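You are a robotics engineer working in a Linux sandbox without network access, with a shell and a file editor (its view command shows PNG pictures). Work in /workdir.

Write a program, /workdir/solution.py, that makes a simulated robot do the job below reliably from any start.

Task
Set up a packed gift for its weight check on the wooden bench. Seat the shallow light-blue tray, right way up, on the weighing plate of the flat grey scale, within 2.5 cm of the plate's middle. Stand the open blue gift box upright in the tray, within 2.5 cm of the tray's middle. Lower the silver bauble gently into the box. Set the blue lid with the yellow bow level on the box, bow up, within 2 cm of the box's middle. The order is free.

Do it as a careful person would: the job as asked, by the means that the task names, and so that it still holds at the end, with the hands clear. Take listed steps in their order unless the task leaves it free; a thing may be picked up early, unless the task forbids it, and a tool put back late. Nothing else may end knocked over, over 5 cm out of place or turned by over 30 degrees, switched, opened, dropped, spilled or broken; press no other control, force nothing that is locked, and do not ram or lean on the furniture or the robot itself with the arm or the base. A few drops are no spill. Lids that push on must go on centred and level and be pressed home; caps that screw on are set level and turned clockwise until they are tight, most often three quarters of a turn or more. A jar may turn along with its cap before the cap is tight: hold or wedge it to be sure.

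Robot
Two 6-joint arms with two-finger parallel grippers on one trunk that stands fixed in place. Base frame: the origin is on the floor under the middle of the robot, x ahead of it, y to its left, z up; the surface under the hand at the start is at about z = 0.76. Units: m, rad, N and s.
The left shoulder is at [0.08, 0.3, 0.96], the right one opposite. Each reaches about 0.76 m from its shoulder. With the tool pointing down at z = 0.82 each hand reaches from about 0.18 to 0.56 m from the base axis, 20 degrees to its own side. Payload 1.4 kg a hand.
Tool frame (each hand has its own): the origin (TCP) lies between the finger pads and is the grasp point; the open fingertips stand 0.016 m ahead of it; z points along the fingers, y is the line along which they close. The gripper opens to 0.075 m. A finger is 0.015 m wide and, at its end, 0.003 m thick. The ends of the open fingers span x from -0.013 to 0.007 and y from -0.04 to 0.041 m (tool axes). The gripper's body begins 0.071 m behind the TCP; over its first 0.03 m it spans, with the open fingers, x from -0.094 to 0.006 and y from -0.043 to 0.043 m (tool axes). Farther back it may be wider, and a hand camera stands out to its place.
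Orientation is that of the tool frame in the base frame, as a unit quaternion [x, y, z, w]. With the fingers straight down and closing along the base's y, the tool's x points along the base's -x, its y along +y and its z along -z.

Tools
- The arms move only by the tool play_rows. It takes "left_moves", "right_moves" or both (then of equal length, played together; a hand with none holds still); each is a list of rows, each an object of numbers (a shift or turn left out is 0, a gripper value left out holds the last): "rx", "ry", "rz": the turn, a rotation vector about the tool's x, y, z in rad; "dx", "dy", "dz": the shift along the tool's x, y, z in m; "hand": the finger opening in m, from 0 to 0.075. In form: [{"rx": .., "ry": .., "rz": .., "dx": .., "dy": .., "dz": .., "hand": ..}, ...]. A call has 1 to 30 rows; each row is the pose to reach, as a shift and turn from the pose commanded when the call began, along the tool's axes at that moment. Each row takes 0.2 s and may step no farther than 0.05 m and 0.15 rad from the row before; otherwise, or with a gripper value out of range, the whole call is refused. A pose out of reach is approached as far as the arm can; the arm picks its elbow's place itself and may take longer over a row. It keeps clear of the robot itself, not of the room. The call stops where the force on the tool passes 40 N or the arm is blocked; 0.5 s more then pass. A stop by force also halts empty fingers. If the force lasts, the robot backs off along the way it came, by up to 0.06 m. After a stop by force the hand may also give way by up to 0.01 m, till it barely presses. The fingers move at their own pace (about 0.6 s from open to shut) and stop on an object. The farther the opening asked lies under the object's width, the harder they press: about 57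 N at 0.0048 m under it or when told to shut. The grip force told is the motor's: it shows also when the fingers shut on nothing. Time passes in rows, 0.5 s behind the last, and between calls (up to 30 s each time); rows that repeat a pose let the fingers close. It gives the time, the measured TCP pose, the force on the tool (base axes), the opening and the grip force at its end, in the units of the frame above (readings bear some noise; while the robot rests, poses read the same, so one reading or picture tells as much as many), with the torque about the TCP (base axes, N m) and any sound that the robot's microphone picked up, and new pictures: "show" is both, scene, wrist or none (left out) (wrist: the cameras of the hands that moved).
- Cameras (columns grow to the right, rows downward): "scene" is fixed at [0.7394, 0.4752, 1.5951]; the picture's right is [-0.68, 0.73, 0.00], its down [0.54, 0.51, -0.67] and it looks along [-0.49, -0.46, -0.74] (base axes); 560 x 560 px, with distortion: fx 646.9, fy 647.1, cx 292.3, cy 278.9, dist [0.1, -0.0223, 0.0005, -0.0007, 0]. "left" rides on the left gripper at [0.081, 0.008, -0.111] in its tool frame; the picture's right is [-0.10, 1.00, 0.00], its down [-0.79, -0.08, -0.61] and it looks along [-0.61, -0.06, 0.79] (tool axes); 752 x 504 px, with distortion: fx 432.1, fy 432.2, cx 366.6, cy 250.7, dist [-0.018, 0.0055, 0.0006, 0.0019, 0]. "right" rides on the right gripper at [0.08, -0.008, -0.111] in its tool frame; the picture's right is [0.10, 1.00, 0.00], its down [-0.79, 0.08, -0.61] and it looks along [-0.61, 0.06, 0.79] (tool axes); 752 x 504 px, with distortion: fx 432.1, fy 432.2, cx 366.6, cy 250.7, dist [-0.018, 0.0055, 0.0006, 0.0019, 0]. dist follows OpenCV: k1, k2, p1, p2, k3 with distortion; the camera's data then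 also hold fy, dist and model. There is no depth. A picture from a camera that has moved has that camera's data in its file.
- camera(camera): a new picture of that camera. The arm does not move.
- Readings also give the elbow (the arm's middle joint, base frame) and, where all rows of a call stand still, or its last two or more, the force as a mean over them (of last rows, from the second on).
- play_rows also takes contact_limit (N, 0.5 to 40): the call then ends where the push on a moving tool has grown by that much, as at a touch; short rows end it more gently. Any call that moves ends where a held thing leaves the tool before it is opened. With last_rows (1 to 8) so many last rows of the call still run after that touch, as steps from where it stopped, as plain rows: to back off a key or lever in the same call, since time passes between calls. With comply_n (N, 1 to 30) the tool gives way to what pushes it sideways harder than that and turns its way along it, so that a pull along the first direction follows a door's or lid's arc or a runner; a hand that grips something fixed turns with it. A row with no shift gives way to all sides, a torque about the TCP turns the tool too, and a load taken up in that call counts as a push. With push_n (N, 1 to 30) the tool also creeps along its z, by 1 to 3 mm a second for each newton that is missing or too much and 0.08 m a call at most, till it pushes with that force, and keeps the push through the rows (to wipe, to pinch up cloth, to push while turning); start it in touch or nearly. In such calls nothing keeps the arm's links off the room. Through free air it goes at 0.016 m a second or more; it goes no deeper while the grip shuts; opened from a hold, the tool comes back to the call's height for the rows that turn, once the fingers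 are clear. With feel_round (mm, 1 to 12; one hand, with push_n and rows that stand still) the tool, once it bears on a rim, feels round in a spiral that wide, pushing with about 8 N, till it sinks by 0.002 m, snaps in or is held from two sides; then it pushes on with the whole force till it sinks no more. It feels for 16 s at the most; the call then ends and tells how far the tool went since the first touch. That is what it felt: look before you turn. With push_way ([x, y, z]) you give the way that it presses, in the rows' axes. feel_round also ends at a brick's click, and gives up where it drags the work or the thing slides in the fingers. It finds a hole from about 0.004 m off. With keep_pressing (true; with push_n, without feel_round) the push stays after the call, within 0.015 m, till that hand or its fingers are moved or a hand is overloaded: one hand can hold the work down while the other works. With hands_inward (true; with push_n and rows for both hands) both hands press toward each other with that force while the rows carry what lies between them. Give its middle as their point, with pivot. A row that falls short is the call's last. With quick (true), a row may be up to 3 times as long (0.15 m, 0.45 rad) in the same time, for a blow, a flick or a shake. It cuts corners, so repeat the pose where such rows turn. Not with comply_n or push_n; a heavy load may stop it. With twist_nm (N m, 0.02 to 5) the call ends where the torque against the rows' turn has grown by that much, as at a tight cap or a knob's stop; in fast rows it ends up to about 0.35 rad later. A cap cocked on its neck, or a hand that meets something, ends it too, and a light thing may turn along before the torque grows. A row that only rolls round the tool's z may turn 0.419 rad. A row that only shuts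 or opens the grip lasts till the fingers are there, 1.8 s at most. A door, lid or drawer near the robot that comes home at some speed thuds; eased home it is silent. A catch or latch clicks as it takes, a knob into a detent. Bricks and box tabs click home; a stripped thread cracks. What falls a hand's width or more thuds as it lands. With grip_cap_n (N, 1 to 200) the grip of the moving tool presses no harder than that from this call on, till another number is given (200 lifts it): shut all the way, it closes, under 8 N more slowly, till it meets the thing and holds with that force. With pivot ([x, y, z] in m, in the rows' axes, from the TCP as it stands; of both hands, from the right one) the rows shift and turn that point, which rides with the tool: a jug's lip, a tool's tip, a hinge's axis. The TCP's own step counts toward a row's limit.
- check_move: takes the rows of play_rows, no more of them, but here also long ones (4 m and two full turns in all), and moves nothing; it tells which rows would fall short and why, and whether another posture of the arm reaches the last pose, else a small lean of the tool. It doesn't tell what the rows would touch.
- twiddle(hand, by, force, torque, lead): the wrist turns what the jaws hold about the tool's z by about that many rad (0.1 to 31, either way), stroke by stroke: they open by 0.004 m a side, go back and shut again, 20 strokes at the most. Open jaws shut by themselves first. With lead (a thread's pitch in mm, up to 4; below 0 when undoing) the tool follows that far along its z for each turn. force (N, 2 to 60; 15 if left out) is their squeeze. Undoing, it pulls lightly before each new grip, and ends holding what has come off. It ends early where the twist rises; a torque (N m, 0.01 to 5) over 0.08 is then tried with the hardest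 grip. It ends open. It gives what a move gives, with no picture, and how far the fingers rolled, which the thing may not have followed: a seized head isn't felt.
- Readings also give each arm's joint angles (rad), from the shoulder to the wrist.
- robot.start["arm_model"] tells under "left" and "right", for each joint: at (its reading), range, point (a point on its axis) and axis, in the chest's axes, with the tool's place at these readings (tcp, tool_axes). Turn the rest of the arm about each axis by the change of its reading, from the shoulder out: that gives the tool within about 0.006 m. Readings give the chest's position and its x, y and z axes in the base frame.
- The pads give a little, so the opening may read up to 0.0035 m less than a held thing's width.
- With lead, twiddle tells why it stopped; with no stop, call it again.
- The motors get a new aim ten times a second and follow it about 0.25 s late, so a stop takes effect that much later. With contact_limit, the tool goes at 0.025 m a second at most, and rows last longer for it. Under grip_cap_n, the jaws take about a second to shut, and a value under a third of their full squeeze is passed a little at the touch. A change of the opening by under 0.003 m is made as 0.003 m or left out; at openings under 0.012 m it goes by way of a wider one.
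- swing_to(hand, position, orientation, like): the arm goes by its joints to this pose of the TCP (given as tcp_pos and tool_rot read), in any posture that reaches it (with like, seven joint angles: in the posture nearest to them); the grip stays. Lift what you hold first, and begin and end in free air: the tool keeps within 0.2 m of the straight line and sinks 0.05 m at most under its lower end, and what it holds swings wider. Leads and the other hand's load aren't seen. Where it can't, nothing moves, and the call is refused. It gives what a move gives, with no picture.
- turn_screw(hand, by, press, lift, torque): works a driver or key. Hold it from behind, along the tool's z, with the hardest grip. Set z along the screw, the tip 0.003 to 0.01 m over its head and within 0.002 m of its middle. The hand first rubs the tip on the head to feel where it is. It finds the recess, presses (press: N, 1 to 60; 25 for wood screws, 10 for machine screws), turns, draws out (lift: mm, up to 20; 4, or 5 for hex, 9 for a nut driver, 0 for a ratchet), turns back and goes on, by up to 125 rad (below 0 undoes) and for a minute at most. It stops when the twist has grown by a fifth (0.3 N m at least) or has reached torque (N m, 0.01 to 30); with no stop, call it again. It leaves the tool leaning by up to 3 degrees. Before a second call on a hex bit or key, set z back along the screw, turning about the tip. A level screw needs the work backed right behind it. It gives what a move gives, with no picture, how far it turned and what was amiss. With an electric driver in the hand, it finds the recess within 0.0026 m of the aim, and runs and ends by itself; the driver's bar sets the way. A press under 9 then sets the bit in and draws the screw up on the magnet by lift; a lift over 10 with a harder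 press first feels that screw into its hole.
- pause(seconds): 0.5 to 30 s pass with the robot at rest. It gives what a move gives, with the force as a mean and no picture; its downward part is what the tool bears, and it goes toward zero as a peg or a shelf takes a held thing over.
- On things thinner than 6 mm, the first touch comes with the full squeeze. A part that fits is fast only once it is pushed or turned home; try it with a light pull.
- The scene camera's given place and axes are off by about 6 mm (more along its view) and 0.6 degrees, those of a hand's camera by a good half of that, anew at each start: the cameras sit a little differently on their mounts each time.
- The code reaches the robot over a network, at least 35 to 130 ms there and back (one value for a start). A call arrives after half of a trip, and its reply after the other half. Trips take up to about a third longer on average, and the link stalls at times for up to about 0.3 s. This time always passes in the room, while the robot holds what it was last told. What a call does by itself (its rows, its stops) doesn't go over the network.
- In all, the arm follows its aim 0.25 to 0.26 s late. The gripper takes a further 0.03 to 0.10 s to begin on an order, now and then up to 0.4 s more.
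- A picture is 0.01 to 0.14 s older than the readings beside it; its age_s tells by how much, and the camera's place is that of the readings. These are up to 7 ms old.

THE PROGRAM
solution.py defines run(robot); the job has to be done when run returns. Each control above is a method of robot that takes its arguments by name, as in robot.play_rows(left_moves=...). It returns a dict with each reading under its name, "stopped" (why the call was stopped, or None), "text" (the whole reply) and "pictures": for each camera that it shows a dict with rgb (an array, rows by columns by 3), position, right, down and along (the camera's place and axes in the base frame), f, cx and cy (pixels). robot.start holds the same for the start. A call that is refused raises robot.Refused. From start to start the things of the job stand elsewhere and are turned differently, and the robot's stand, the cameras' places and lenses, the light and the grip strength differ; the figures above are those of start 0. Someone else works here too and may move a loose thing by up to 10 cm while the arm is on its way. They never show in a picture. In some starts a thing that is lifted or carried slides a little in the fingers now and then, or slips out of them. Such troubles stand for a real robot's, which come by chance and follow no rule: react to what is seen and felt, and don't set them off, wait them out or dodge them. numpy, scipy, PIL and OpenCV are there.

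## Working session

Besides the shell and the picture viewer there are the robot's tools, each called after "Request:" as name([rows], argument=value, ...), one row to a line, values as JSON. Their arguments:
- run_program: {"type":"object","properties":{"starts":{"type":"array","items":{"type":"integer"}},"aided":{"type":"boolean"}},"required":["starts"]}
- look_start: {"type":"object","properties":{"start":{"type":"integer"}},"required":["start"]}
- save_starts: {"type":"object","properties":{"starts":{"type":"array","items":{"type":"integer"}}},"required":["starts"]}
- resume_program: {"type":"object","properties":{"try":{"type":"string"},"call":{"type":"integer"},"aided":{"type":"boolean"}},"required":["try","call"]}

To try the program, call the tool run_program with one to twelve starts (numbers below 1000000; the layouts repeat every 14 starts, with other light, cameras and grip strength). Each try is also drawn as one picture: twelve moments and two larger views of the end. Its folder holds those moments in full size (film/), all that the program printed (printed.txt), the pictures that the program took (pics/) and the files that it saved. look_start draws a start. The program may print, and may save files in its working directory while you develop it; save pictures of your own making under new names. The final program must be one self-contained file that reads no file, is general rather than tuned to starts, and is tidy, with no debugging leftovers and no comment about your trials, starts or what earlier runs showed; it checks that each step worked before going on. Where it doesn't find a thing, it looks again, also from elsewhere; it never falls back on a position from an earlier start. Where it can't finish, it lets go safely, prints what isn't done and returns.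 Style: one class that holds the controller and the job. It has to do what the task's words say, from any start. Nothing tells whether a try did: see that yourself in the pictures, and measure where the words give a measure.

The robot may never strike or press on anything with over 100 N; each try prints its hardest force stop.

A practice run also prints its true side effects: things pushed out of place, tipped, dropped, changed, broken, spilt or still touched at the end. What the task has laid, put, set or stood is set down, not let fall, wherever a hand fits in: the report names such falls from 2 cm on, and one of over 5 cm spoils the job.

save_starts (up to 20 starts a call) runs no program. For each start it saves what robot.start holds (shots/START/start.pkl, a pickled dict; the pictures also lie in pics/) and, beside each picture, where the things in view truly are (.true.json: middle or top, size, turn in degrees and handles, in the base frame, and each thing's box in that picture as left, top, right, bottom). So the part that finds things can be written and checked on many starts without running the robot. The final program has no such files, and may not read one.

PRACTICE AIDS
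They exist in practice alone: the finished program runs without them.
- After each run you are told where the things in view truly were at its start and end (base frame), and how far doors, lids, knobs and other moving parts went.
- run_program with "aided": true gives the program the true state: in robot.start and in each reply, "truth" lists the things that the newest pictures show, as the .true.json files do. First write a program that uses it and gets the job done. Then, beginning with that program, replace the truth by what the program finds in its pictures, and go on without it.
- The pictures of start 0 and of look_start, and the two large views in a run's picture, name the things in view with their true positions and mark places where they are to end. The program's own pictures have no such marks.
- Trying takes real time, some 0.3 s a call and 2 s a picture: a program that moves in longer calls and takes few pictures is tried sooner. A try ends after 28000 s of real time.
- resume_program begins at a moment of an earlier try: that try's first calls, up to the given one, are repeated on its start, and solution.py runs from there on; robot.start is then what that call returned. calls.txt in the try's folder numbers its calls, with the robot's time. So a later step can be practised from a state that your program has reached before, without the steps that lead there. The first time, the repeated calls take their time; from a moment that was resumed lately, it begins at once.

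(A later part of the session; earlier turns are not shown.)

View /workdir/runs/034_start131/film.png

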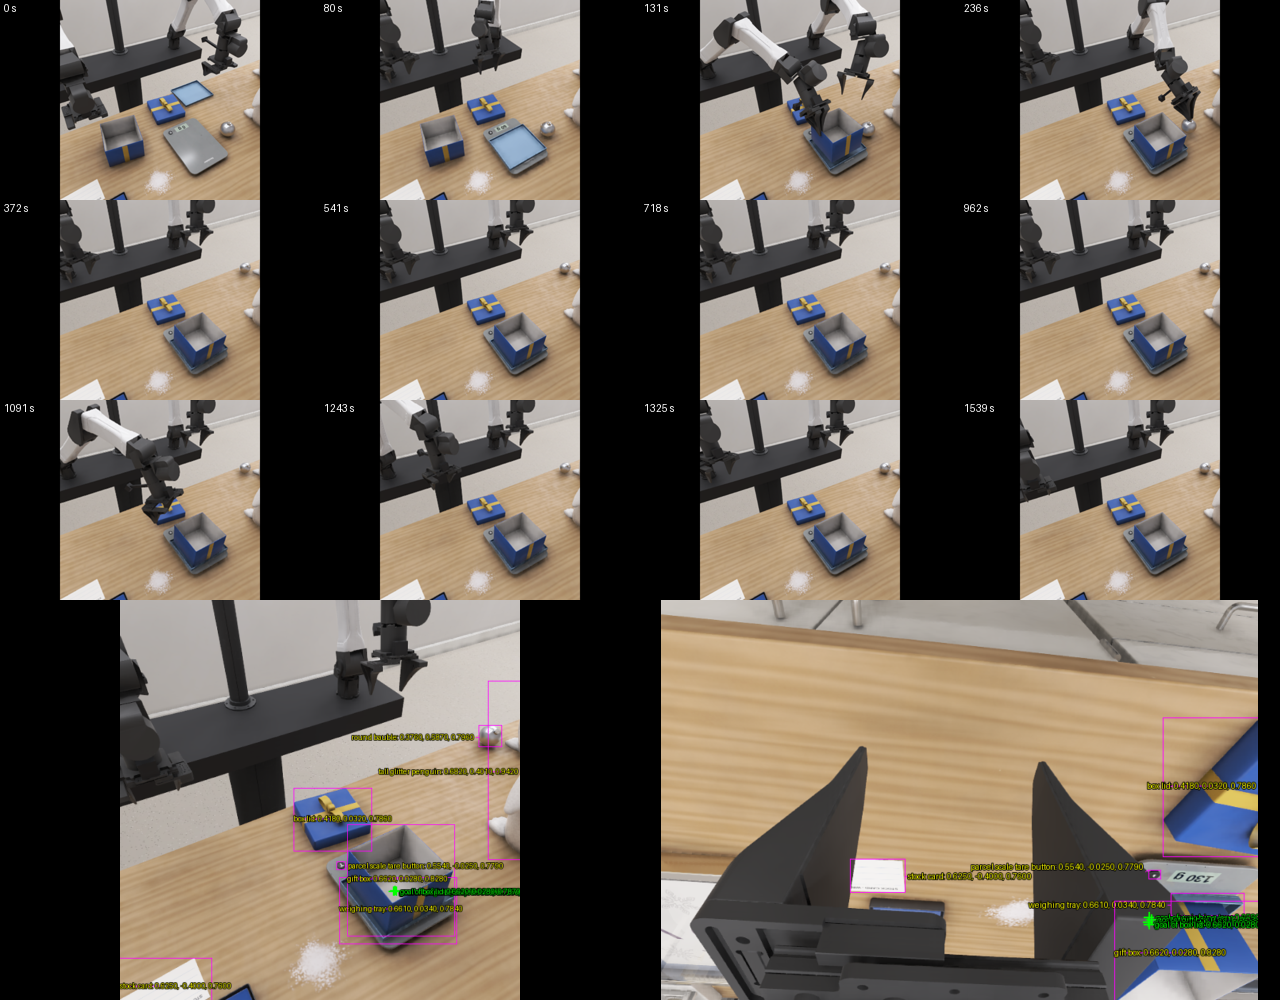

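```bash
cd /workdir && ls runs/034_start131 && ls runs/034_start131/pics | wc -l && cut -c1-220 runs/034_start131/calls.txt | sed -n 100,175p
```

```text
calls.txt
film
film.png
pics
printed.txt
solution.py
472
100 226.1 s play_rows
101 226.2 s camera
102 226.7 s camera
103 231.6 s play_rows
104 233.4 s play_rows
105 235.8 s play_rows
106 235.9 s camera
107 236.7 s camera
108 243.7 s play_rows
109 245.1 s play_rows
110 247.5 s play_rows
111 252.8 s play_rows
112 257.8 s play_rows
113 257.9 s camera
114 258.6 s camera
115 259.3 s camera
116 267.0 s play_rows
117 270.8 s play_rows
118 270.9 s camera
119 274.6 s play_rows
120 274.7 s camera
121 282.4 s play_rows
122 287.6 s play_rows
123 287.7 s camera
124 293.8 s play_rows
125 297.0 s play_rows
126 297.1 s camera
127 300.8 s play_rows
128 306.2 s play_rows
129 306.3 s camera
130 314.6 s play_rows
131 314.7 s camera
132 320.4 s play_rows
133 324.8 s play_rows
134 324.9 s camera
135 328.8 s play_rows
136 328.9 s camera
137 329.5 s camera
138 330.0 s camera
139 338.0 s play_rows
140 341.9 s play_rows
141 341.9 s camera
142 345.9 s play_rows
143 345.9 s camera
144 353.5 s play_rows
145 358.9 s play_rows
146 359.0 s camera
147 365.2 s play_rows
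148 368.4 s play_rows
149 368.5 s camera
150 372.2 s play_rows
151 377.7 s play_rows
152 377.8 s camera
153 386.2 s play_rows
154 386.3 s camera
155 392.0 s play_rows
156 396.4 s play_rows
157 396.5 s camera
158 400.4 s play_rows
159 400.6 s camera
160 401.3 s camera
161 401.8 s camera
162 409.6 s play_rows
163 413.5 s play_rows
164 413.6 s camera
165 417.8 s play_rows
166 417.9 s camera
167 425.4 s play_rows
168 430.8 s play_rows
169 430.9 s camera
170 437.1 s play_rows
171 440.3 s play_rows
172 440.4 s camera
173 444.0 s play_rows
174 449.5 s play_rows
175 449.6 s camera
```

```bash
cd /workdir && cat src/f_job.py
```

```text
    # ------------------------------------------------------------ finding

    def find(self, name):
        """Looks for a thing from one place after another, till a hand's camera has vouched for it."""
        targets = [self.where(name)[:3, 3]] if name in self.frames else []
        for target in targets + [np.array([x, y, BENCH_Z]) for x, y in LOOKOUTS]:
            hand = HANDS[int(target[1] < 0)]
            self.park(fellow(hand))
            try:
                self.watch(hand, target)
            except Trouble:
                continue
            self.look(hand)
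            if (self.seen(name) or self.seek(name)) and name in self.vouched:
                self.park(hand)
                return
        if name != "bauble" or name not in self.handled or not self.is_placed(name):
            raise Trouble(f"the {name} is nowhere to be seen")
        # It left the fingers over the box and has not come out of it: the walls hide it.
        self.vouched.add(name)
        self.park(hand)

    def confirm(self, names, *cameras):
        """Looks again and makes sure of these things. Of a held bauble, which the fingers hide, their gap tells."""
        self.look(*cameras)
        for name in names:
            parent = self.frames[name].parent
            felt = name == "bauble" and parent in HANDS and self.holds(parent)
            if not (self.seen(name) or felt or self.seek_near(name)):
                raise Trouble(f"the {name} is not where it was")

    def is_placed(self, name):
        T = self.relation(BASES[name], name)[0]
        return (np.abs(T[:3, 3] - SEATS[name]) < SLACK[name]).all() and lean_of(T) < LEAN_SLACK[name]

    def way_to_middle(self):
        """The level shift that would bring the tray to the middle of the plate."""
        return (apply(self.where("scale"), PLATE_MIDDLE) - self.where("tray")[:3, 3]) * (1 - UP)

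    def is_gone(self, name):
        """Whether the current views show something else where a thing should be."""
        match = 0
        for view in self.views.values():
            T = self.relation(view.camera, name)[0]
            match += colour_match(view, name, T[None, :3, :3], T[None, :3, 3], self.others_in(view, name))[0][0]
        return match < -0.1

    def survey(self):
        """Clears the hands away, looks at everything and notes which things are in their places."""
        for hand in HANDS:
            self.let_go(hand)
        for hand in sorted(HANDS, key=lambda hand: self.where(hand)[0, 3]):
            self.park(hand)
        self.look("scene", *HANDS)
        built_in = {BASES[name] for name in self.placed} | self.placed
        lost = [name for name in SEARCH_ORDER if not self.seen(name) and (name not in built_in or self.is_gone(name))]
        lost = [name for name in lost if not self.seek(name)]
        for name in SEARCH_ORDER:
            if name in lost or name not in self.vouched:
                self.find(name)
        placed = {name for name in BASES if self.is_placed(name)}
        if np.linalg.norm(self.way_to_middle()) > OFF_MIDDLE:
            placed -= {"tray", "lid"}
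        for name, base in BASES.items():
            if name in placed and self.frames[name].parent != base:
                self.seat(name)
                self.attach(name, base)
        self.placed = placed

    # ------------------------------------------------------------ handling

    def holds(self, hand):
        least, most = self.hold.widths
        return least <= self.gap(hand) < most and self.readings[hand + "_grip_force"] > 4

    def pick(self, name, hand, hold, grip):
        def above(rise, back=0.0):
            return shifted(self.where(name) @ grip @ pose((0, 0, -back)), UP * rise)

        self.attempts.append((name, hand, grip))
        self.travel(hand, above(hold.rise, BACK), hold.opening)
        self.confirm([name], "scene", hand)
        last = (self.creep, ON_CAP) if hold.delicate else (self.settle, FINE)
        for rise, approach, tolerance in ((hold.rise, self.settle, ROUGH), (0.0, *last)):
            for _ in range(3):
                if not np.isfinite(self.cost_along(hand, above(rise)[None, None], self.things(name), hold.opening)[0]):
                    raise Trouble(f"the {hand} hand cannot get at the {name}")
                approach(hand, above(rise), tolerance)
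                self.confirm([name], "scene", hand)
                if self.is_at(hand, above(rise), tolerance):
                    break
            else:
                raise Trouble(f"the {hand} hand does not come to the {name}")
        self.hold, self.put_aside_at = hold, self.where(hand)
        self.handled.add(name)
        if name == "bauble":
            self.set_fingers(hand, 0.0, 10, grip_cap_n=7)
        self.set_fingers(hand, 0.0, 6, grip_cap_n=hold.squeeze)
        self.loosen(name, LOOSE)
        self.attach(name, hand)
        if not self.holds(hand):
            raise Trouble(f"the {hand} hand did not get hold of the {name}")
        self.glide(hand, shifted(self.where(hand), UP * 0.02), 0.012)
        self.loosen(name, LOOSE)
        self.confirm([name], "scene", hand)

    def tool_for(self, name, place):
        """The hand's pose that has a held thing at this place in the frame of its base."""
        return self.where(BASES[name]) @ place @ inverse(self.frames[name].pose)

    def steer(self, name, hand, way, stage, cameras, tolerance):
        """Brings a held thing to a stage of its way, by what the cameras show of it and its base."""
        def aim():
            return hand, self.tool_for(name, way.poses[stage]), tolerance, apply(self.frames[name].pose, way.lead)

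        for leeway in (1.6, 1.6, 2.0, 2.4, 2.8):
            self.settle(*aim())
            self.loosen(name, SHAKEN)
            self.confirm([name], *cameras)
            if not self.seen(BASES[name]) and self.is_gone(BASES[name]):
                raise Trouble(f"the {BASES[name]} is not where it was")
            if self.is_at(*aim(), leeway=leeway):
                return
        raise Trouble(f"the {name} does not come over its place")

    def touch_down(self, hand, goal):
        """Lowers a held thing till it bears; at the goal it would just touch."""
        for depth in (0.002, 0.004, 0.006):
            self.glide(hand, shifted(goal, -UP * depth), 0.005, free=False)
            if self.where(hand)[2, 3] < goal[2, 3] + 0.001:
                break

    def fit_in(self, name, hand, way, cameras):
        """Slides a leaning thing till its low side bears and brings it level; says whether it went in."""
        base = self.where(BASES[name])
        for place in way.poses[2:-1]:
            self.glide(hand, base @ place @ inverse(self.frames[name].pose), 0.004, free=False)
        self.loosen(name, LOOSE / 2)
        self.allow_for_push()
        self.confirm([name], *cameras)
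        T = self.relation(BASES[name], name)[0]
        highest = apply(T, rounded_ring(*SHAPES[name].half, 0))[:, 2].max()
        return (np.abs(T[:2, 3]) < CLOSE_FIT[name]).all() and highest < SHAPES[BASES[name]].height - 0.003

    def centre_tray(self, hand, way, cameras):
        """Slides the tray toward the middle of the plate by the held lid, whose rim reaches over the box in it."""
        for _ in range(5):
            shift = self.way_to_middle()
            if np.linalg.norm(shift) < OFF_MIDDLE / 2:
                break
            shift *= min(1, 0.025 / np.linalg.norm(shift))
            self.glide(hand, shifted(self.tool_for("lid", way.poses[-1]), shift + UP * 0.012), 0.004, free=False)
            tray = self.frames["tray"]
            tray.pose = shifted(tray.pose, shift @ self.where(tray.parent)[:3, :3])
            self.loosen("lid", LOOSE / 2)
            self.allow_for_push()
            self.seat("lid")
            self.confirm(["lid"], *cameras)

    def release(self, name, hand, way_out=()):
        self.set_fingers(hand, min(self.gap(hand) + self.hold.parting, OPEN), 3)
        self.attach(name, None)
        self.loosen(name, LOOSE)
        self.allow_for_push()
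        for goal in way_out:
            self.glide(hand, goal, 0.012)
        self.withdraw(hand)

    def make_handy(self, name, bound):
        """Moves a thing to a free place from which it costs less than the bound; says whether there was one."""
        self.look("scene", *HANDS)
        hold, best = HOLDS[name][0], None
        taking = np.array([self.grip_costs(name, self.where(name), hand, hold) for hand in HANDS])
        for place in self.free_places(name)[:12]:
            costs = taking + [self.grip_costs(name, place, hand, hold) for hand in HANDS]
            onward = self.choose_grip(name, place).cost if np.isfinite(costs.min()) else np.inf
            if onward < bound:
                bound, best = onward - 0.3, (place, *np.unravel_index(costs.argmin(), costs.shape))
        if best:
            place, i, j = best
            self.pick(name, HANDS[i], hold, hold.poses[j])
            self.put_aside_at = place @ inverse(self.frames[name].pose)
            self.let_go(HANDS[i])
        return bool(best)

    def bring(self, name):
        plan = self.choose_grip(name, self.where(name))
        if plan.cost >= AWKWARD[name] and self.make_handy(name, plan.cost - 1.5):
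            return
        if not np.isfinite(plan.cost):
            raise Trouble(f"no hand can bring the {name} to its place")
        hand, base, close_fit = plan.hand, BASES[name], name in CLOSE_FIT
        self.pick(name, hand, plan.hold, plan.grip)
        plan = self.choose_way(name, hand, plan.hold, inverse(self.frames[name].pose)[None], 0.0)
        if not np.isfinite(plan.cost):
            raise Trouble(f"the {name} hangs so that it cannot be brought to its place")
        way, cameras = plan.way, ("scene", hand)
        self.travel(hand, self.tool_for(name, way.poses[0]))
        self.loosen(name, LOOSE / 2)
        self.look(*cameras)
        if close_fit or not self.seen(base) or name == "tray" and not self.seen(name):
            self.watch(fellow(hand), apply(self.where(base), SEATS[name]))
            cameras = ("scene", fellow(hand))
            self.confirm([name, base], *cameras)
        for _ in range(3):
            for stage, tolerance in enumerate(STAGE_TOLERANCES[name]):
                self.steer(name, hand, way, stage, cameras, tolerance)
            if not close_fit or self.fit_in(name, hand, way, cameras):
                break
        else:
            raise Trouble(f"the {name} does not go in")
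        if name == "lid":
            self.centre_tray(hand, way, cameras)
        self.touch_down(hand, self.tool_for(name, way.poses[-1]))
        self.release(name, hand, self.tool_for(name, way.poses[1::-1]) if name == "bauble" else ())
        if name == "bauble":
            self.drop_estimate(name)
        if name == "lid":
            self.seat(name)
        self.look(*cameras)

    def drop_estimate(self, name):
        """Takes it that a thing has come to stand on what is under it."""
        T = self.where(name)
        floor = floor_at(name, self.things(name), T[None, :3, 3])[0] + SHAPES[name].radius
        self.assume(name, flat_pose(*T[:2, 3], floor, yaw_of(T)), 2 * LOOSE)

    def let_go(self, hand):
        """Sets down what a hand still holds: where it was taken up if there is a way there, else where it is."""
        name = self.held_by(hand)
        if name and self.holds(hand):
            with suppress(Trouble):
                self.park(fellow(hand))
                self.travel(hand, shifted(self.put_aside_at, UP * self.hold.rise))
            self.touch_down(hand, shifted(self.where(hand), UP * min(self.depth(hand), 0)))
            self.release(name, hand)
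        elif name:
            self.release(name, hand)
            self.drop_estimate(name)
            self.vouched.discard(name)

    # ------------------------------------------------------------ the job

    def first_look(self):
        for camera, picture in self.robot.start["pictures"].items():
            self.take(camera, picture)
        for name in SEARCH_ORDER:
            self.seek(name)

    def run(self):
        self.first_look()
        for rounds_left in range(ROUNDS, -1, -1):
            try:
                self.survey()
                # A tray with the box in it is not lifted again; it is slid into place with the lid.
                waiting = [name for name in BASES
                           if name not in self.placed and (name != "tray" or "box" not in self.placed)]
                if not waiting or not rounds_left:
                    break
                self.bring(waiting[0])
            except (Trouble, self.robot.Refused) as trouble:
                print(f"Trouble: {trouble}.")
        waiting = [name for name in BASES if name not in self.placed]
        print(f"Not in place: {', '.join(waiting)}." if waiting else "The gift is packed and stands on the scale.")


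def run(robot):
    GiftJob(robot).run()
```

```bash
cd /workdir && cut -c1-220 runs/034_start131/calls.txt | sed -n 80,116p; ls runs/034_start131/pics | grep png | sed -n 40,75p; ls runs/034_start131/film
```

```text
80 170.9 s play_rows
81 175.1 s play_rows
82 181.0 s play_rows
83 186.6 s play_rows
84 186.7 s camera
85 187.2 s camera
86 187.5 s camera
87 200.2 s play_rows
88 204.8 s play_rows
89 204.9 s camera
90 205.3 s camera
91 209.1 s play_rows
92 210.9 s play_rows
93 211.0 s camera
94 211.4 s camera
95 214.7 s play_rows
96 216.9 s play_rows
97 219.4 s play_rows
98 221.7 s play_rows
99 223.7 s play_rows
100 226.1 s play_rows
101 226.2 s camera
102 226.7 s camera
103 231.6 s play_rows
104 233.4 s play_rows
105 235.8 s play_rows
106 235.9 s camera
107 236.7 s camera
108 243.7 s play_rows
109 245.1 s play_rows
110 247.5 s play_rows
111 252.8 s play_rows
112 257.8 s play_rows
113 257.9 s camera
114 258.6 s camera
115 259.3 s camera
116 267.0 s play_rows
077_scene.png
078_left.png
085_scene.png
086_left.png
093_scene.png
094_left.png
101_scene.png
102_left.png
103_right.png
107_scene.png
108_left.png
111_scene.png
112_left.png
120_scene.png
121_left.png
125_scene.png
126_left.png
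133_scene.png
134_left.png
135_right.png
138_left.png
141_left.png
144_right.png
148_left.png
151_right.png
154_right.png
157_right.png
159_scene.png
160_left.png
161_right.png
164_left.png
166_left.png
170_right.png
173_left.png
177_right.png
179_right.png
00_0s.png
01_80s.png
02_131s.png
03_236s.png
04_372s.png
05_541s.png
06_718s.png
07_962s.png
08_1091s.png
09_1243s.png
10_1325s.png
11_1539s.png
```

```bash
cd /workdir && cat src/e_plan.py
```

```text
    # ------------------------------------------------------------ planning

    def strain(self, hand, goals):
        """A cost for each pose that grows as a joint nears its end, and is infinite out of reach.

        Some reach is kept in reserve until the hand has taken hold, since a thing may hang otherwise than planned."""
        arm, elbow = self.arms[hand], 0.35 if self.held_by(hand) else 0.5
        joints, short = self.joints_for(hand, goals, arm.at)
        least = np.maximum(arm.limits[0], [-np.inf, -np.inf, elbow, -np.inf, 0.25, -np.inf])
        margin = np.minimum(joints - least, arm.limits[1] - joints).min(-1)
        return np.where((short < 5e-4) & (margin > 0.06), 0.06 / np.clip(margin, 0.06, 0.6) - 0.1, np.inf)

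    def clearance(self, points, things, hand=None):
        """The least distance of each set of points from these things, and from the hand's fellow and the chest."""
        distances = [distance_to(name, T, points) for name, T in things.items()]
        if hand:
            other = self.arms[fellow(hand)]
            forearm = np.linspace(*arm_chain(other, other.joints)[2][2:4], 6)
            distances += [distance_to("hand", self.where(fellow(hand)), points) - 0.04,
                          distance_to("chest", self.chest, points) - 0.024]
            distances += [np.linalg.norm(points - place, axis=-1) - 0.085 for place in forearm]
        return np.min(distances + [np.full(points.shape[:-1], 1.0)], axis=(0, -1))

    def cost_along(self, hand, tools, things, gap):
        """The cost of each row of tool poses: of the worst strain in it, and of the least room among these things."""
        cost = np.zeros(len(tools))
        for column in tools.swapaxes(0, 1):
            open_ = np.isfinite(cost)
            if open_.any():
                cost[open_] = np.maximum(cost[open_], self.strain(hand, column[open_]))
        points, open_ = hand_points(gap), np.isfinite(cost)
        placed = apply_each(tools[open_].reshape(-1, 4, 4), points)
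        room = np.minimum(self.clearance(placed, things, hand), placed[:, points[:, 2] < -0.03, 2].min(1) - BENCH_Z)
        cost[open_] += crowding(room.reshape(-1, tools.shape[1]).min(1))
        return 2 * cost

    def nearness_to_others(self, tools, gap):
        """A cost for each pose that grows as the hand comes near to things that are not part of the job."""
        unknown = OVER_BENCH[binary_opening(~self.free, np.ones((3, 3)))]
        unknown = unknown[self.clearance(unknown[:, None], self.things()) > 0.06]
        corners = apply_each(tools, np.vstack(gripper_solids(gap) + WRIST_SOLIDS))
        distances = KDTree(unknown[:, :2]).query(corners[..., :2])[0]
        return 20 * ramp(distances.min(1), 0.12, 0) ** 3

    def seat_offset(self, name):
        """How far off the middle of its base a thing is set: the tray allows for the lid pushing it on, and the box
        leaves the hand room to take the bauble."""
        if name == "box":
            aside = self.relation("tray", "bauble")[0][0, 3]
            return np.array([-0.011 * np.sign(aside) * ramp(abs(aside), 0.16, 0.145), 0])
        return np.array([0, -0.005 * (name == "tray")])

    def choose_way(self, name, hand, hold, grips, costs):
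        """The best of these grips (with their costs so far) and the best way to bring a thing onto its base with it."""
        base = self.where(BASES[name])
        homeward = apply(inverse(base), self.arms[hand].points[0])[:2]
        if name == "bauble":
            ways = ways_down(grips[0], homeward)
        else:
            ways = ways_in(name, self.seat_offset(name), yaw_of(inverse(base) @ self.where(name)), homeward)
        stages = np.array([[*way.poses[:-3:-1], way.poses[0], nudged(way.poses[1], difference(*way.poses[:2]) / 2)]
                           for way in ways])
        tools = base @ stages[:, None] @ grips[None, :, None]
        things = self.things(name, *[BASES[name]] * (name != "bauble"))
        total = self.cost_along(hand, np.concatenate(tools), things, hold.widths[1]).reshape(len(ways), -1)
        total += costs + np.array([[way.cost] for way in ways])
        i, j = np.unravel_index(total.argmin(), total.shape)
        return SimpleNamespace(cost=total[i, j], hand=hand, hold=hold, grip=grips[j], way=ways[i])

    def grip_costs(self, name, T, hand, hold):
        """What each grip of a hold costs on a thing that stands at T. Grips like those already tried cost more."""
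        tools = T @ hold.poses
        raised = shifted(tools, UP * hold.rise)
        costs = self.cost_along(hand, np.stack([tools, raised, raised @ pose((0, 0, -BACK))], 1),
                                self.things(name), hold.opening)
        costs += hold.costs + (name == "bauble") * self.nearness_to_others(tools, hold.opening)
        tried = [grip for *attempt, grip in self.attempts if attempt == [name, hand]]
        return costs + 0.35 * sum(0.3 + 0.7 * ramp(apart(hold.poses, grip), 0.06, 0) for grip in tried) ** 2

    def choose_grip(self, name, T):
        """The best hand, grip and way for bringing a thing from T to its place.

        A delicate hold is only for a thing that has not been handled yet."""
        plans = [SimpleNamespace(cost=np.inf)]
        for hand, hold in product(HANDS, HOLDS[name]):
            if hold.delicate and name in self.handled:
                continue
            costs = self.grip_costs(name, T, hand, hold)
            chosen = np.argsort(costs)[:min(np.isfinite(costs).sum(), 1 if name == "bauble" else len(costs))]
            if len(chosen):
                plans.append(self.choose_way(name, hand, hold, hold.poses[chosen], costs[chosen]))
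        return min(plans, key=lambda plan: plan.cost)

    def free_places(self, name):
        """Other poses for a thing, on the bare bench before the robot; the nearest first."""
        T = self.where(name)
        places = np.array([flat_pose(x, y, BENCH_Z + SHAPES[name].radius, quarter * np.pi / 2)
                           for x, y, quarter in product((0.32, 0.36, 0.4), np.arange(-0.28, 0.29, 0.04), range(4))])
        points = apply_each(places, thing_points(name))
        bare = distance_to(name, T, points) < 0.03
        for view in self.views.values():
            bare |= before_wood(view, apply(inverse(self.where(view.camera)), points))
        clear = self.clearance(points, self.things(name)) > 0.02
        places = places[(bare.mean(1) > 0.8) & clear & (apart(places, T) > 0.03)]
        return places[np.argsort(apart(places, T, 0.04))]

    def bulk(self, hand, gap=0.0):
        """Points (tool frame) that fill a hand and what it holds."""
        points, load = hand_points(max(gap, self.gap(hand))), self.held_by(hand)
        return np.vstack([points, apply(self.frames[load].pose, thing_points(load))]) if load else points

    def depth(self, hand):
        """How deep a hand or its load reaches in among the things under it; below 0 where it is over them."""
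        return depth_among(self.things(self.held_by(hand)), apply(self.where(hand), self.bulk(hand)))

    def withdraw(self, hand):
        """Lifts a hand out from among things; where it cannot reach straight up, it leans back as it rises."""
        T, rise = self.where(hand), self.depth(hand) + 0.014
        if rise > 0.006:
            outward = (T[:3, 3] - self.arms[hand].points[0]) * [1, 1, 0]
            outward /= np.linalg.norm(outward)
            goals = nudged(T, np.array([np.r_[UP * rise - outward * back, np.cross(outward, UP) * lean]
                                        for back, lean in ((0, 0), (0, 0.08), (0, 0.16), (0.01, 0.16), (0.03, 0.16))]))
            costs = np.minimum(self.strain(hand, goals), 9) + 0.5 * np.arange(len(goals))
            self.glide(hand, goals[costs.argmin()], 0.015)

    def route(self, hand, goal, gap):
        """The lowest clear way to a pose: it runs sideways near the robot and reaches out along x."""
        start, points, things = self.where(hand), self.bulk(hand, gap), self.things(self.held_by(hand))

        def room_along(way):
            placed = apply_each(way, points)
            return np.minimum(self.clearance(placed, things, hand), placed[..., 2].min(1) - BENCH_Z + 0.006)

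        near, far = sorted((start, goal), key=lambda T: T[0, 3])
        halfway = nudged(start, difference(goal, start) / 2)
        corner = np.array([max(near[0, 3], PARK_REACH), far[1, 3], halfway[2, 3]]) - halfway[:3, 3]
        for bend in (1.0, 0.6, 0.0) if np.linalg.norm(corner) > 0.06 else (0.0,):
            middle = shifted(halfway, bend * corner)
            way = np.vstack([[start], between(start, middle), between(middle, goal)[1:], [goal]])
            wanted = np.min([room_along(way[[end]]) - 0.003 + 0.1 * apart(way, way[end]) for end in (0, -1)], axis=0)
            while way[:, 2, 3].max() < BENCH_Z + 0.36:
                blocked = room_along(way)[1:-1] < np.minimum(wanted, 0.018)[1:-1]
                if not blocked.any():
                    if np.isfinite(self.strain(hand, way[apart(way, start) > 0.02])).all():
                        return way
                    break
                way[:, 2, 3] = taut(way[:, 2, 3] + np.pad(0.007 * (np.convolve(blocked, np.ones(3))[1:-1] > 0), 1))
        raise Trouble(f"the {hand} hand has no clear way")

    def travel(self, hand, goal, gap=None):
        self.withdraw(hand)
        if apart(goal, self.where(hand)) > 0.025:
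            self.sweep(hand, self.route(hand, goal, gap or 0.0), gap=gap)
        elif gap and abs(gap - self.gap(hand)) > 0.003:
            self.set_fingers(hand, gap)

    def watch(self, hand, target):
        """Brings a free hand to where its camera has a good, slanting view of a point."""
        arm, mount = self.arms[hand], self.frames[hand + "_camera"].pose
        ahead = target - arm.points[0]
        sight = mount[:3, :3] @ [0, -0.27, 0.96]
        poses, costs = [], []
        for swing in np.radians([-30, -15, 0, 15, 30]):
            for tilt in np.radians([5, 15, 25, 35, 45]):
                for distance in (0.3, 0.34, 0.38, 0.43, 0.5):
                    axes = hand_axes(np.arctan2(ahead[1], ahead[0]) + swing, tilt)
                    poses.append(pose(target - axes @ (mount[:3, 3] + distance * sight), axes))
                    costs.append(4 * distance + abs(tilt - 0.35) + 0.6 * abs(swing))
        poses = np.array(poses)
        clear = self.clearance(apply_each(poses, hand_points(OPEN)), self.things(), hand)
        costs = costs + self.strain(hand, poses) + crowding(clear / 2.5)
        if not np.isfinite(costs.min()):
            raise Trouble(f"the {hand} hand has no place to watch from")
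        self.travel(hand, poses[costs.argmin()], OPEN)

    def park(self, hand):
        side = 1 if hand == "left" else -1
        self.travel(hand, pose((PARK_REACH, 0.27 * side, PARK_HEIGHT), hand_axes(-0.3 * side, 0.26)), OPEN)
```

```bash
cd /workdir && cat src/d_core.py
```

```text
# ---------------------------------------------------------------- the controller and the job

# Standard deviations (m, rad) of what the readings and the cameras' data may be off by.
ARM_ERRORS = np.r_[[0.03] * 6, np.repeat([0.008, 0.04, 0.004, 0.02], 3)]
ARM_PLAY = np.repeat([0.0012, 0.006], 3)
SCENE_ERRORS, MOUNT_ERRORS = np.repeat([0.007, 0.011], 3), np.array([0.003, 0.003, 0.004, 0.006, 0.006, 0.006])
FIT_ERRORS = np.repeat([0.0003, 0.002], 3)
STANDING = np.array([0.02, 0.02, 0.0004, 0.002, 0.002, 0.2])

SHAKEN, LOOSE, ASTRAY = np.repeat([0.001, 0.012], 3), np.repeat([0.004, 0.05], 3), np.repeat([0.014, 0.16], 3)
PUSHED = dict(tray=(0.005, 0.005, 0.0005, 0.004, 0.004, 0.035), box=(0.003, 0.002, 0.001, 0.008, 0.008, 0.015))

SEARCH_ORDER = ("scale", "box", "tray", "lid", "bauble")
LOOKOUTS = ((0.62, 0.16), (0.55, -0.2), (0.4, 0.3), (0.36, -0.02), (0.62, -0.02), (0.35, -0.3))
OVER_BENCH = np.array([[(x, y, BENCH_Z + 0.05) for y in np.arange(-0.5, 0.5, 0.015)]
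                       for x in np.arange(0.45, 0.8, 0.015)])
PARK_REACH, PARK_HEIGHT, BACK, ROUNDS = 0.27, BENCH_Z + 0.22, 0.04, 20

# From this cost of its best plan on, a thing is first moved to a handier place.
AWKWARD = dict(tray=3.2, box=3.2, lid=3.2, bauble=np.inf)

# How far the hand may miss its goal, along and about the base's axes.
ROUGH, FINE = np.array([0.002, 0.002, 0.003, 0.05, 0.05, 0.02]), np.array([0.0014, 0.0014, 0.0018, 0.03, 0.03, 0.014])
COARSE, ON_CAP = np.array([0.004, 0.004, 0.005, 0.05, 0.05, 0.03]), np.array([0.002, 0.002, 0.0008, 0.07, 0.07, 0.07])
STAGE_TOLERANCES = dict(tray=(COARSE, COARSE), box=(ROUGH, FINE), bauble=(ROUGH, ROUGH), lid=(ROUGH, FINE))


def fellow(hand):
    return HANDS[hand == "left"]


def easing(steps):
    """The shares of a move at its rows, slow toward the end, for a move that is so many full steps long."""
    count = 4 + int(2 * steps)
    share = np.linspace(0, 1, count + 1)[[0, *range(count + 1)], None]
    return share ** 2 * (6 - 8 * share + 3 * share ** 2)


def learn_drag(arm, ways, lag, travel):
    """A Kalman update of each joint's sag and friction from how far it stayed behind its aim."""
    arm.drag_spread[:, 0, 0] += JOINT_FRICTION ** 2 * (0.005 + 0.5 * min(travel, 0.5))
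    slope = np.c_[np.ones(6), ways] * (np.abs(ways) > 0.99)[:, None]
    shared = np.einsum("jab,jb->ja", arm.drag_spread, slope)
    gain = shared / (np.sum(slope * shared, 1) + JOINT_JERK ** 2)[:, None]
    arm.drag += gain * (lag - np.sum(slope * arm.drag, 1))[:, None]
    arm.drag = np.clip(arm.drag, np.outer(JOINT_FRICTION, [-2.5, 0.3]), np.outer(JOINT_FRICTION, [2.5, 2]))
    arm.drag_spread -= gain[:, :, None] * shared[:, None, :]


def small_step(error, slope):
    """A step of the joints that mends an error with the least sticking and jumping; None if it is not small."""
    slopes = slope * np.array(list(product((0, 1), repeat=6)))[:, None]
    steps = np.linalg.pinv(slopes) @ error
    left = np.linalg.norm(error - steps @ slope.T, axis=1)
    cost = np.where((left < 0.75) & (np.abs(steps).max(1) < 0.06),
                    left ** 2 + np.sum((slopes * JOINT_JUMP) ** 2, (1, 2)), np.inf)
    return steps[cost.argmin()] if np.isfinite(cost.min()) else None


def crowding(clearance):
    """A cost that grows as a hand comes near to things, and is infinite where it would touch them."""
    return np.where(clearance > 0.004, 2 * ramp(clearance, 0.025, 0.004) ** 2, np.inf)


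class Trouble(Exception):
    """A step did not work out and has to be taken again."""


class GiftJob:
    """Keeps one joint estimate of the arms' errors, the cameras and the things, and does the job with it."""

    def __init__(self, robot):
        self.robot, self.readings, self.views = robot, dict(robot.start), {}
        start = robot.start
        self.chest = pose(start["chest position"], np.transpose(start["chest axes"]))
        sizes = dict(left=24, right=24, scene=6, left_camera=6, right_camera=6, **dict.fromkeys(SHAPES, 6))
        self.slots = {name: slice(end - size, end)
                      for (name, size), end in zip(sizes.items(), np.cumsum(list(sizes.values())))}
        self.spread = np.zeros((sum(sizes.values()),) * 2)
        self.frames, self.arms, self.vouched, self.handled, self.placed = {}, {}, set(), set(), set()
        self.hold, self.put_aside_at, self.attempts, self.free = None, None, [], np.zeros(OVER_BENCH.shape[:2], bool)
        self.wood = {camera: wood_in(picture) for camera, picture in start["pictures"].items()}
        self.assume("scene", camera_pose(start["pictures"]["scene"]), SCENE_ERRORS)
        for hand in HANDS:
            arm = self.arms[hand] = make_arm(start["arm_model"][hand], self.chest)
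            self.note_readings(hand)
            arm.aim, arm.mount = arm.read, inverse(arm.read) @ camera_pose(start["pictures"][hand])
            arm.errors, arm.mounted = np.zeros(24), False
            arm.drag = np.c_[np.zeros(6), JOINT_FRICTION]
            arm.drag_spread = np.eye(2) * (JOINT_FRICTION[:, None, None] * [1, 0.3]) ** 2
            self.spread[self.slots[hand], self.slots[hand]] = np.diag(np.r_[ARM_ERRORS, ARM_PLAY] ** 2)
            self.assume(hand + "_camera", arm.mount, MOUNT_ERRORS, hand)

    # ------------------------------------------------------------ the estimate

    def assume(self, name, T, deviations, parent=None):
        """Begins the estimate of a frame anew, at T in its parent's frame."""
        slot = self.slots[name]
        self.frames[name] = SimpleNamespace(pose=T, parent=parent)
        self.spread[slot], self.spread[:, slot] = 0, 0
        self.loosen(name, deviations)

    def loosen(self, name, deviations):
        """Allows for a thing having moved; a ball's turning is not followed."""
        slot = self.slots[name]
        self.spread[slot, slot] += np.diag(np.square(deviations) * np.repeat([1, 1e-6 if name == "bauble" else 1], 3))

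    def allow_for_push(self):
        """Allows for the tray and the box having slid in their places."""
        for name, deviations in PUSHED.items():
            if self.frames[name].parent == BASES[name]:
                self.loosen(name, deviations)
                self.seat(name)

    def attach(self, name, parent):
        """From now on a thing rides with this hand or thing, or with none."""
        T, slope = self.relation(parent, name)
        change = np.eye(len(self.spread))
        change[self.slots[name]] = slope
        self.spread = change @ self.spread @ change.T
        self.frames[name] = SimpleNamespace(pose=T, parent=parent)

    def frame(self, name):
        """Where a hand, camera or thing truly is, and how that depends on the estimate's unknowns."""
        slope = np.zeros((6, len(self.spread)))
        if name is None:
            return np.eye(4), slope
        if name in HANDS:
            arm = self.arms[name]
            offsets, bend, shift, play = arm.errors.reshape(4, 6)
            T, jacobian, _ = arm_chain(arm, arm.joints + offsets)
            slope[:, self.slots[name]] = np.hstack([jacobian, in_axes_of(T), np.eye(6), np.eye(6)])
            return nudged(T @ nudged(np.eye(4), bend), shift + play), slope
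        own = self.frames[name]
        parent, slope = self.frame(own.parent)
        T = parent @ own.pose
        slope = lever(T[:3, 3] - parent[:3, 3]) @ slope
        slope[:, self.slots[name]] += in_axes_of(parent)
        return T, slope

    def where(self, name):
        return self.frame(name)[0]

    def relation(self, base, name):
        """The pose of one frame in another, and how that depends on the estimate's unknowns."""
        (B, base_slope), (T, slope) = self.frame(base), self.frame(name)
        return inverse(B) @ T, in_axes_of(B).T @ (slope - lever(T[:3, 3] - B[:3, 3]) @ base_slope)

    def doubt(self, base, name):
        """The standard deviation of one frame's place in another, along the worst direction."""
        slope = self.relation(base, name)[1][:3]
        return np.sqrt(np.linalg.eigvalsh(slope @ self.spread @ slope.T)[-1])

    def things(self, *but):
        return {name: self.where(name) for name in SHAPES if name in self.frames and name not in but}

    def held_by(self, hand):
        return next((name for name in self.things() if self.frames[name].parent == hand), None)

    def innovation(self, camera, name, fit):
        """What a fit adds to the estimate: its error, that error's slope in the unknowns, its noise and its weight."""
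        basis, sharpness = np.linalg.qr(fit.slope)
        guess, slope = self.relation(camera, name)
        slope, noise = sharpness @ slope, np.eye(6) + sharpness @ np.diag(FIT_ERRORS ** 2) @ sharpness.T
        error = basis.T @ fit.error - sharpness @ difference(guess, fit.pose)
        return error, slope, noise, np.linalg.inv(slope @ self.spread @ slope.T + noise)

    def absorb(self, camera, name, fit):
        """An iterated Kalman update with an edge fit."""
        total = np.zeros(len(self.spread))
        for _ in range(3):
            error, slope, noise, weight = self.innovation(camera, name, fit)
            gain = self.spread @ slope.T @ weight
            step = gain @ (error + slope @ total) - total
            total += step
            for other, frame in self.frames.items():
                frame.pose = nudged(frame.pose, step[self.slots[other]])
            for hand, arm in self.arms.items():
                arm.errors += step[self.slots[hand]]
        keep = np.eye(len(total)) - gain @ slope
        self.spread = keep @ self.spread @ keep.T + gain @ noise @ gain.T

    def seat(self, name):
        """Takes in that a thing sits in its place, which leaves it little play."""
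        yaw = yaw_of(self.relation(BASES[name], name)[0])
        square = flat_pose(*SEATS[name], yaw - wrapped(yaw, np.pi / 2))
        fit = SimpleNamespace(pose=square, error=np.zeros(6), slope=np.diag(np.reciprocal(PLAY[name])))
        self.absorb(BASES[name], name, fit)

    def age_play(self, hand, way):
        """The play in an arm's joints is forgotten as the hand travels."""
        kept, play = np.exp(-way / 0.08), slice(self.slots[hand].stop - 6, self.slots[hand].stop)
        self.arms[hand].errors[-6:] *= kept
        self.spread[play] *= kept
        self.spread[:, play] *= kept
        self.spread[play, play] += np.diag(ARM_PLAY ** 2) * (1 - kept ** 2)

    # ------------------------------------------------------------ looking

    def look(self, *cameras):
        for camera in cameras:
            self.take(camera, self.robot.camera(camera=camera)["pictures"][camera])

    def take(self, camera, picture):
        """Makes a picture the camera's current view and refines the estimate with all that it shows."""
        view = self.views[camera] = make_view(picture, self.wood[camera])
        view.camera, view.seen = camera + "_camera" * (camera in HANDS), {}
        if camera in HANDS:
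            self.note_creep(camera, camera_pose(picture) @ inverse(self.arms[camera].mount))
        if camera in HANDS and not self.arms[camera].mounted and self.gap(camera) > 0.072:
            guess, slope = self.relation(view.camera, camera)
            fit = fit_edges(view, finger_shape(OPEN), guess, guess, slope @ self.spread @ slope.T,
                            lambda T, places, outline: np.zeros_like(outline), (30, 20, 12, 6, 3))
            if fit is not None and fit.good.sum() > 0.8 * fit.edges.total:
                self.absorb(view.camera, camera, fit)
                self.arms[camera].mounted = True
        for hand in HANDS:
            T, _ = self.relation(view.camera, hand)
            solids = gripper_solids(self.gap(hand))
            if hand != camera:
                solids += WRIST_SOLIDS + [apply(inverse(self.where(hand)), link) for link in arm_links(self.arms[hand])]
            cover(view, [apply(T, solid) for solid in solids])
        self.track([view], self.things())
        self.free |= before_wood(view, apply(inverse(self.where(view.camera)), OVER_BENCH))

    def others_in(self, view, name):
        back = inverse(self.where(view.camera))
        return {other: back @ T for other, T in self.things(name).items()}

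    def best_fit(self, view, name):
        """The best edge fit of a thing about where it is taken to be."""
        guess, slope = self.relation(view.camera, name)
        if not project(view, apply(guess, SHAPES[name].spots[1]))[1].any():
            return None
        spread, others = 2 * slope @ self.spread @ slope.T + np.diag(2 * FIT_ERRORS) ** 2, self.others_in(view, name)
        fit = fit_thing(view, name, guess, guess, spread, others, 6)
        if convincing(fit) and fit.share > 0.85:
            return fit
        nearest = max(np.linalg.norm(guess[:3, 3]) - SHAPES[name].half.min(), 0.06)
        reach = np.clip(3 * np.sqrt(np.diag(spread) @ np.repeat([1, 0.005], 3) / 3) / nearest * view.focal[0], 8, 50)
        start, _ = climb_colours(view, name, guess, spread, others)
        return max(fit, fit_thing(view, name, guess, guess, spread, others, reach),
                   fit_thing(view, name, start, guess, spread, others, max(8, reach / 2)), key=merit_of)

    def track(self, views, names):
        """Takes in the fits of these things, the best first. A weak fit counts only where it was to be expected."""
        pairs = [(view, name) for view in views for name in names if name not in view.seen]
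        merits = [merit_of(self.best_fit(view, name)) for view, name in pairs] if len(pairs) > 1 else [0] * len(pairs)
        for view, name in (pairs[i] for i in np.argsort(merits)[::-1]):
            fit = self.best_fit(view, name)
            if not convincing(fit):
                continue
            error, _, _, weight = self.innovation(view.camera, name, fit)
            surprise = error @ weight @ error
            if fit.strong and surprise > 30:
                self.loosen(name, LOOSE)
            if fit.strong or surprise < 20 and self.doubt(view.camera, name) < 0.007:
                self.absorb(view.camera, name, fit)
                view.seen[name] = fit
                if fit.strong and view.camera != "scene":
                    self.vouched.add(name)

    def seen(self, name):
        return any(name in view.seen for view in self.views.values())

    def is_sunk(self, name):
        """Whether the estimate has a thing reach down into the bench."""
        return depth_among({}, apply(self.where(name), thing_points(name))) > 0.012

    def remember(self):
        return deepcopy((self.frames, self.arms, self.spread, self.vouched))

    def forget_since(self, memory, name):
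        """Goes back to a remembered estimate, as if the current views had not shown this thing."""
        self.frames, self.arms, self.spread, self.vouched = deepcopy(memory)
        for view in self.views.values():
            view.seen.pop(name, None)

    def seek_near(self, name):
        """Seeks a thing in the current views about where it was, at any lean; says whether it was found."""
        memory = self.remember()
        for deviations in (LOOSE, ASTRAY):
            self.loosen(name, deviations)
            self.track(self.views.values(), [name])
            if self.seen(name) and not self.is_sunk(name):
                return True
            self.forget_since(memory, name)
        return False

    def sightings(self, name):
        """The upright poses, anywhere within reach, at which the current views seem to show a thing."""
        radius = SHAPES[name].radius
        step = 0.01 if radius else 0.02
        places = np.array([(x, y, BENCH_Z) for x in np.arange(0.14, 0.88, step) for y in np.arange(-0.6, 0.6, step)])
        distances = [np.linalg.norm(places - arm.points[0], axis=1) for arm in self.arms.values()]
        places = places[np.min(distances, axis=0) < 0.78]
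        places[:, 2] = floor_at(name, self.things(name), places) + radius
        found = []
        for view in self.views.values():
            camera, slope = self.frame(view.camera)

            def spread_at(place):
                moved, back = lever(place - camera[:3, 3]) @ slope, in_axes_of(camera).T
                return back @ (np.diag(0.6 * STANDING) ** 2 + moved @ self.spread @ moved.T) @ back.T

            found += seek_thing(view, name, camera, places, spread_at, self.others_in(view, name))
        return found

    def seek(self, name):
        """Seeks a thing in the current views, upright anywhere or leaning where it was; says whether it was found."""
        guesses = [(T, STANDING) for T in self.sightings(name)]
        if name in self.frames:
            guesses.append((self.where(name), ASTRAY))
        memory = self.remember()

        def suppose(T, deviations):
            self.forget_since(memory, name)
            self.assume(name, T, deviations)
            self.vouched.discard(name)
            self.track(self.views.values(), [name])
            merit = sum(merit_of(view.seen.get(name) or self.best_fit(view, name)) for view in self.views.values())
            return merit if self.seen(name) and not self.is_sunk(name) else 0

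        merits = [suppose(*guess) for guess in guesses]
        if max(merits, default=0) > (45 if SHAPES[name].radius else 60):
            suppose(*guesses[np.argmax(merits)])
        else:
            self.forget_since(memory, name)
        return self.seen(name)

    # ------------------------------------------------------------ moving

    def note_readings(self, hand):
        """Takes in the joint angles, sharpened by the reading of the tool's pose."""
        arm, joints = self.arms[hand], np.array(self.readings[hand + "_joint angles"])[DRIVEN]
        rotation = Rotation.from_quat(self.readings[hand + "_tool_rot"]).as_matrix()
        arm.read = pose(self.readings[hand + "_tcp_pos"], rotation)
        T, jacobian, _ = arm_chain(arm, joints)
        weight = np.repeat([8.0, 1.0], 3)
        arm.joints = joints + np.linalg.lstsq(np.vstack([jacobian * weight[:, None], np.eye(6)]),
                                              np.r_[difference(arm.read, T) * weight, np.zeros(6)], rcond=None)[0]

    def note_creep(self, hand, read):
        """Takes in a later reading of the pose of a tool at rest."""
        arm = self.arms[hand]
        jacobian = arm_chain(arm, arm.joints)[1]
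        arm.joints = arm.joints + np.linalg.lstsq(jacobian, difference(read, arm.read), rcond=0.01)[0]
        arm.read = read

    def gap(self, hand):
        return self.readings[hand + "_finger_gap"]

    def play(self, hand, aims, gap=None, **options):
        """Plays one call of rows and takes in its readings."""
        arm, before = self.arms[hand], self.arms[hand].read
        steps = difference(inverse(arm.aim) @ aims, np.eye(4))
        rows = [dict(zip(("dx", "dy", "dz", "rx", "ry", "rz"), step.tolist())) for step in steps]
        if gap is not None:
            rows = [dict(row, hand=float(each)) for row, each in zip(rows, np.resize(gap, len(rows)))]
        self.readings = self.robot.play_rows(**{hand + "_moves": rows}, **options)
        for each in HANDS:
            self.note_readings(each)
        self.age_play(hand, apart(before, arm.read))
        self.views.clear()
        arm.aim = aims[-1]
        if self.readings["stopped"] or "out of reach" in self.readings["text"] or apart(arm.aim, arm.read) > 0.04:
            arm.aim = arm.read
            arm.drag_spread[:, 0, 0] += JOINT_FRICTION ** 2
            raise Trouble(f"the {hand} arm did not finish its move ({self.readings['stopped'] or 'it fell short'})")

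    def joints_for(self, hand, goals, start=None):
        """The joint readings at which the fingers truly are at these poses, and how far each falls short."""
        arm = self.arms[hand]
        offsets, bend, shift, play = arm.errors.reshape(4, 6)
        joints, short = arm_solve(arm, nudged(goals, -shift - play) @ inverse(nudged(np.eye(4), bend)),
                                  arm.joints + offsets if start is None else start)
        return joints - offsets, short

    def glide(self, hand, goal, pace=0.03, free=True):
        self.sweep(hand, between(self.where(hand), goal), pace, free=free)

    def sweep(self, hand, way, pace=0.03, gap=None, free=True):
        """Moves the fingers along a row of poses; `free` says that they meet nothing on the way."""
        joints, moves = self.joints_for(hand, way)[0], difference(way[1:], way[:-1])
        steps = np.max([np.linalg.norm(moves[:, :3], axis=1) / pace, np.linalg.norm(moves[:, 3:], axis=1) / 0.1,
                        np.abs(np.diff(joints, axis=0)).max(1) / min(5 * pace, 0.12)], axis=0)
        steps = np.r_[0, np.cumsum(steps)]
        path = np.hstack([np.interp(easing(steps[-1]) * steps[-1], steps, joint) for joint in joints.T])
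        self.follow(hand, path, gap, free)

    def follow(self, hand, path, gap=None, free=True):
        """Takes the joints along a path. Each is led by its sag and by the friction against its motion."""
        arm, first = self.arms[hand], self.arms[hand].joints
        scale = burden(arm, arm_chain(arm, path)[0])
        sag, friction = arm.drag.T
        ways = [np.clip(((arm_solve(arm, arm.aim, first)[0] - first) / scale[0] - sag) / friction, -1, 1)]
        for step in np.diff(path, axis=0):
            ways.append(np.clip(ways[-1] + step / 0.0004, -1, 1))
        ways = np.array([(ways[0] + ways[3]) / 2] + ways[3:] + 2 * ways[-1:]) * (np.ptp(path, axis=0) > 1e-6)
        led = path + scale * (sag + ways * friction)
        for aims in np.array_split(arm_chain(arm, led)[0], -(-len(led) // 30)):
            self.play(hand, aims, gap)
        if free:
            learn_drag(arm, ways[-1], (led[-1] - arm.joints) / scale[-1], np.abs(arm.joints - first).max())

    def miss(self, hand, goal, tolerance, point=np.zeros(3)):
        """By how many tolerances a point that rides with the hand misses its goal, and how the joints change that."""
        arm, T = self.arms[hand], self.where(hand)
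        slope = lever(T[:3, :3] @ point) @ arm_chain(arm, arm.joints)[1]
        return difference(goal @ pose(point), T @ pose(point)) / tolerance, slope / tolerance[:, None]

    def is_at(self, *target, leeway=1.6):
        return np.linalg.norm(self.miss(*target)[0]) < leeway

    def settle(self, hand, goal, tolerance, point=np.zeros(3)):
        """Brings a point that rides with the hand to its goal."""
        for _ in range(7):
            error, slope = self.miss(hand, goal, tolerance, point)
            if np.linalg.norm(error) < 1:
                break
            step = small_step(error, slope)
            if step is None:
                self.glide(hand, goal, 0.012)
            else:
                self.follow(hand, self.arms[hand].joints + step * easing(np.abs(step).max() / 0.02))

    def creep(self, hand, goal, tolerance):
        """Settles with fluttering fingers. These shake the joints loose, so that the hand stays put when they close."""
        arm, gaps = self.arms[hand], self.gap(hand) + np.array([0.01, 0])
        if apart(goal, self.where(hand)) > 0.012:
            self.glide(hand, shifted(goal, UP * 0.005), 0.012)
        aim, there = arm.aim, False
        for _ in range(10):
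            self.play(hand, np.tile(aim, (4, 1, 1)), gaps)
            error, slope = self.miss(hand, goal, tolerance)
            stayed, there = there, np.linalg.norm(error) < 1 + 0.3 * there
            if there and stayed:
                break
            if not there:
                step = small_step(error, slope)
                step = np.linalg.solve(slope, error) if step is None else step
                aim = arm_chain(arm, arm_solve(arm, aim, arm.joints)[0] + step)[0]

    def set_fingers(self, hand, gap, rows=2, **options):
        self.play(hand, np.tile(self.arms[hand].aim, (rows, 1, 1)), gap, **options)
```

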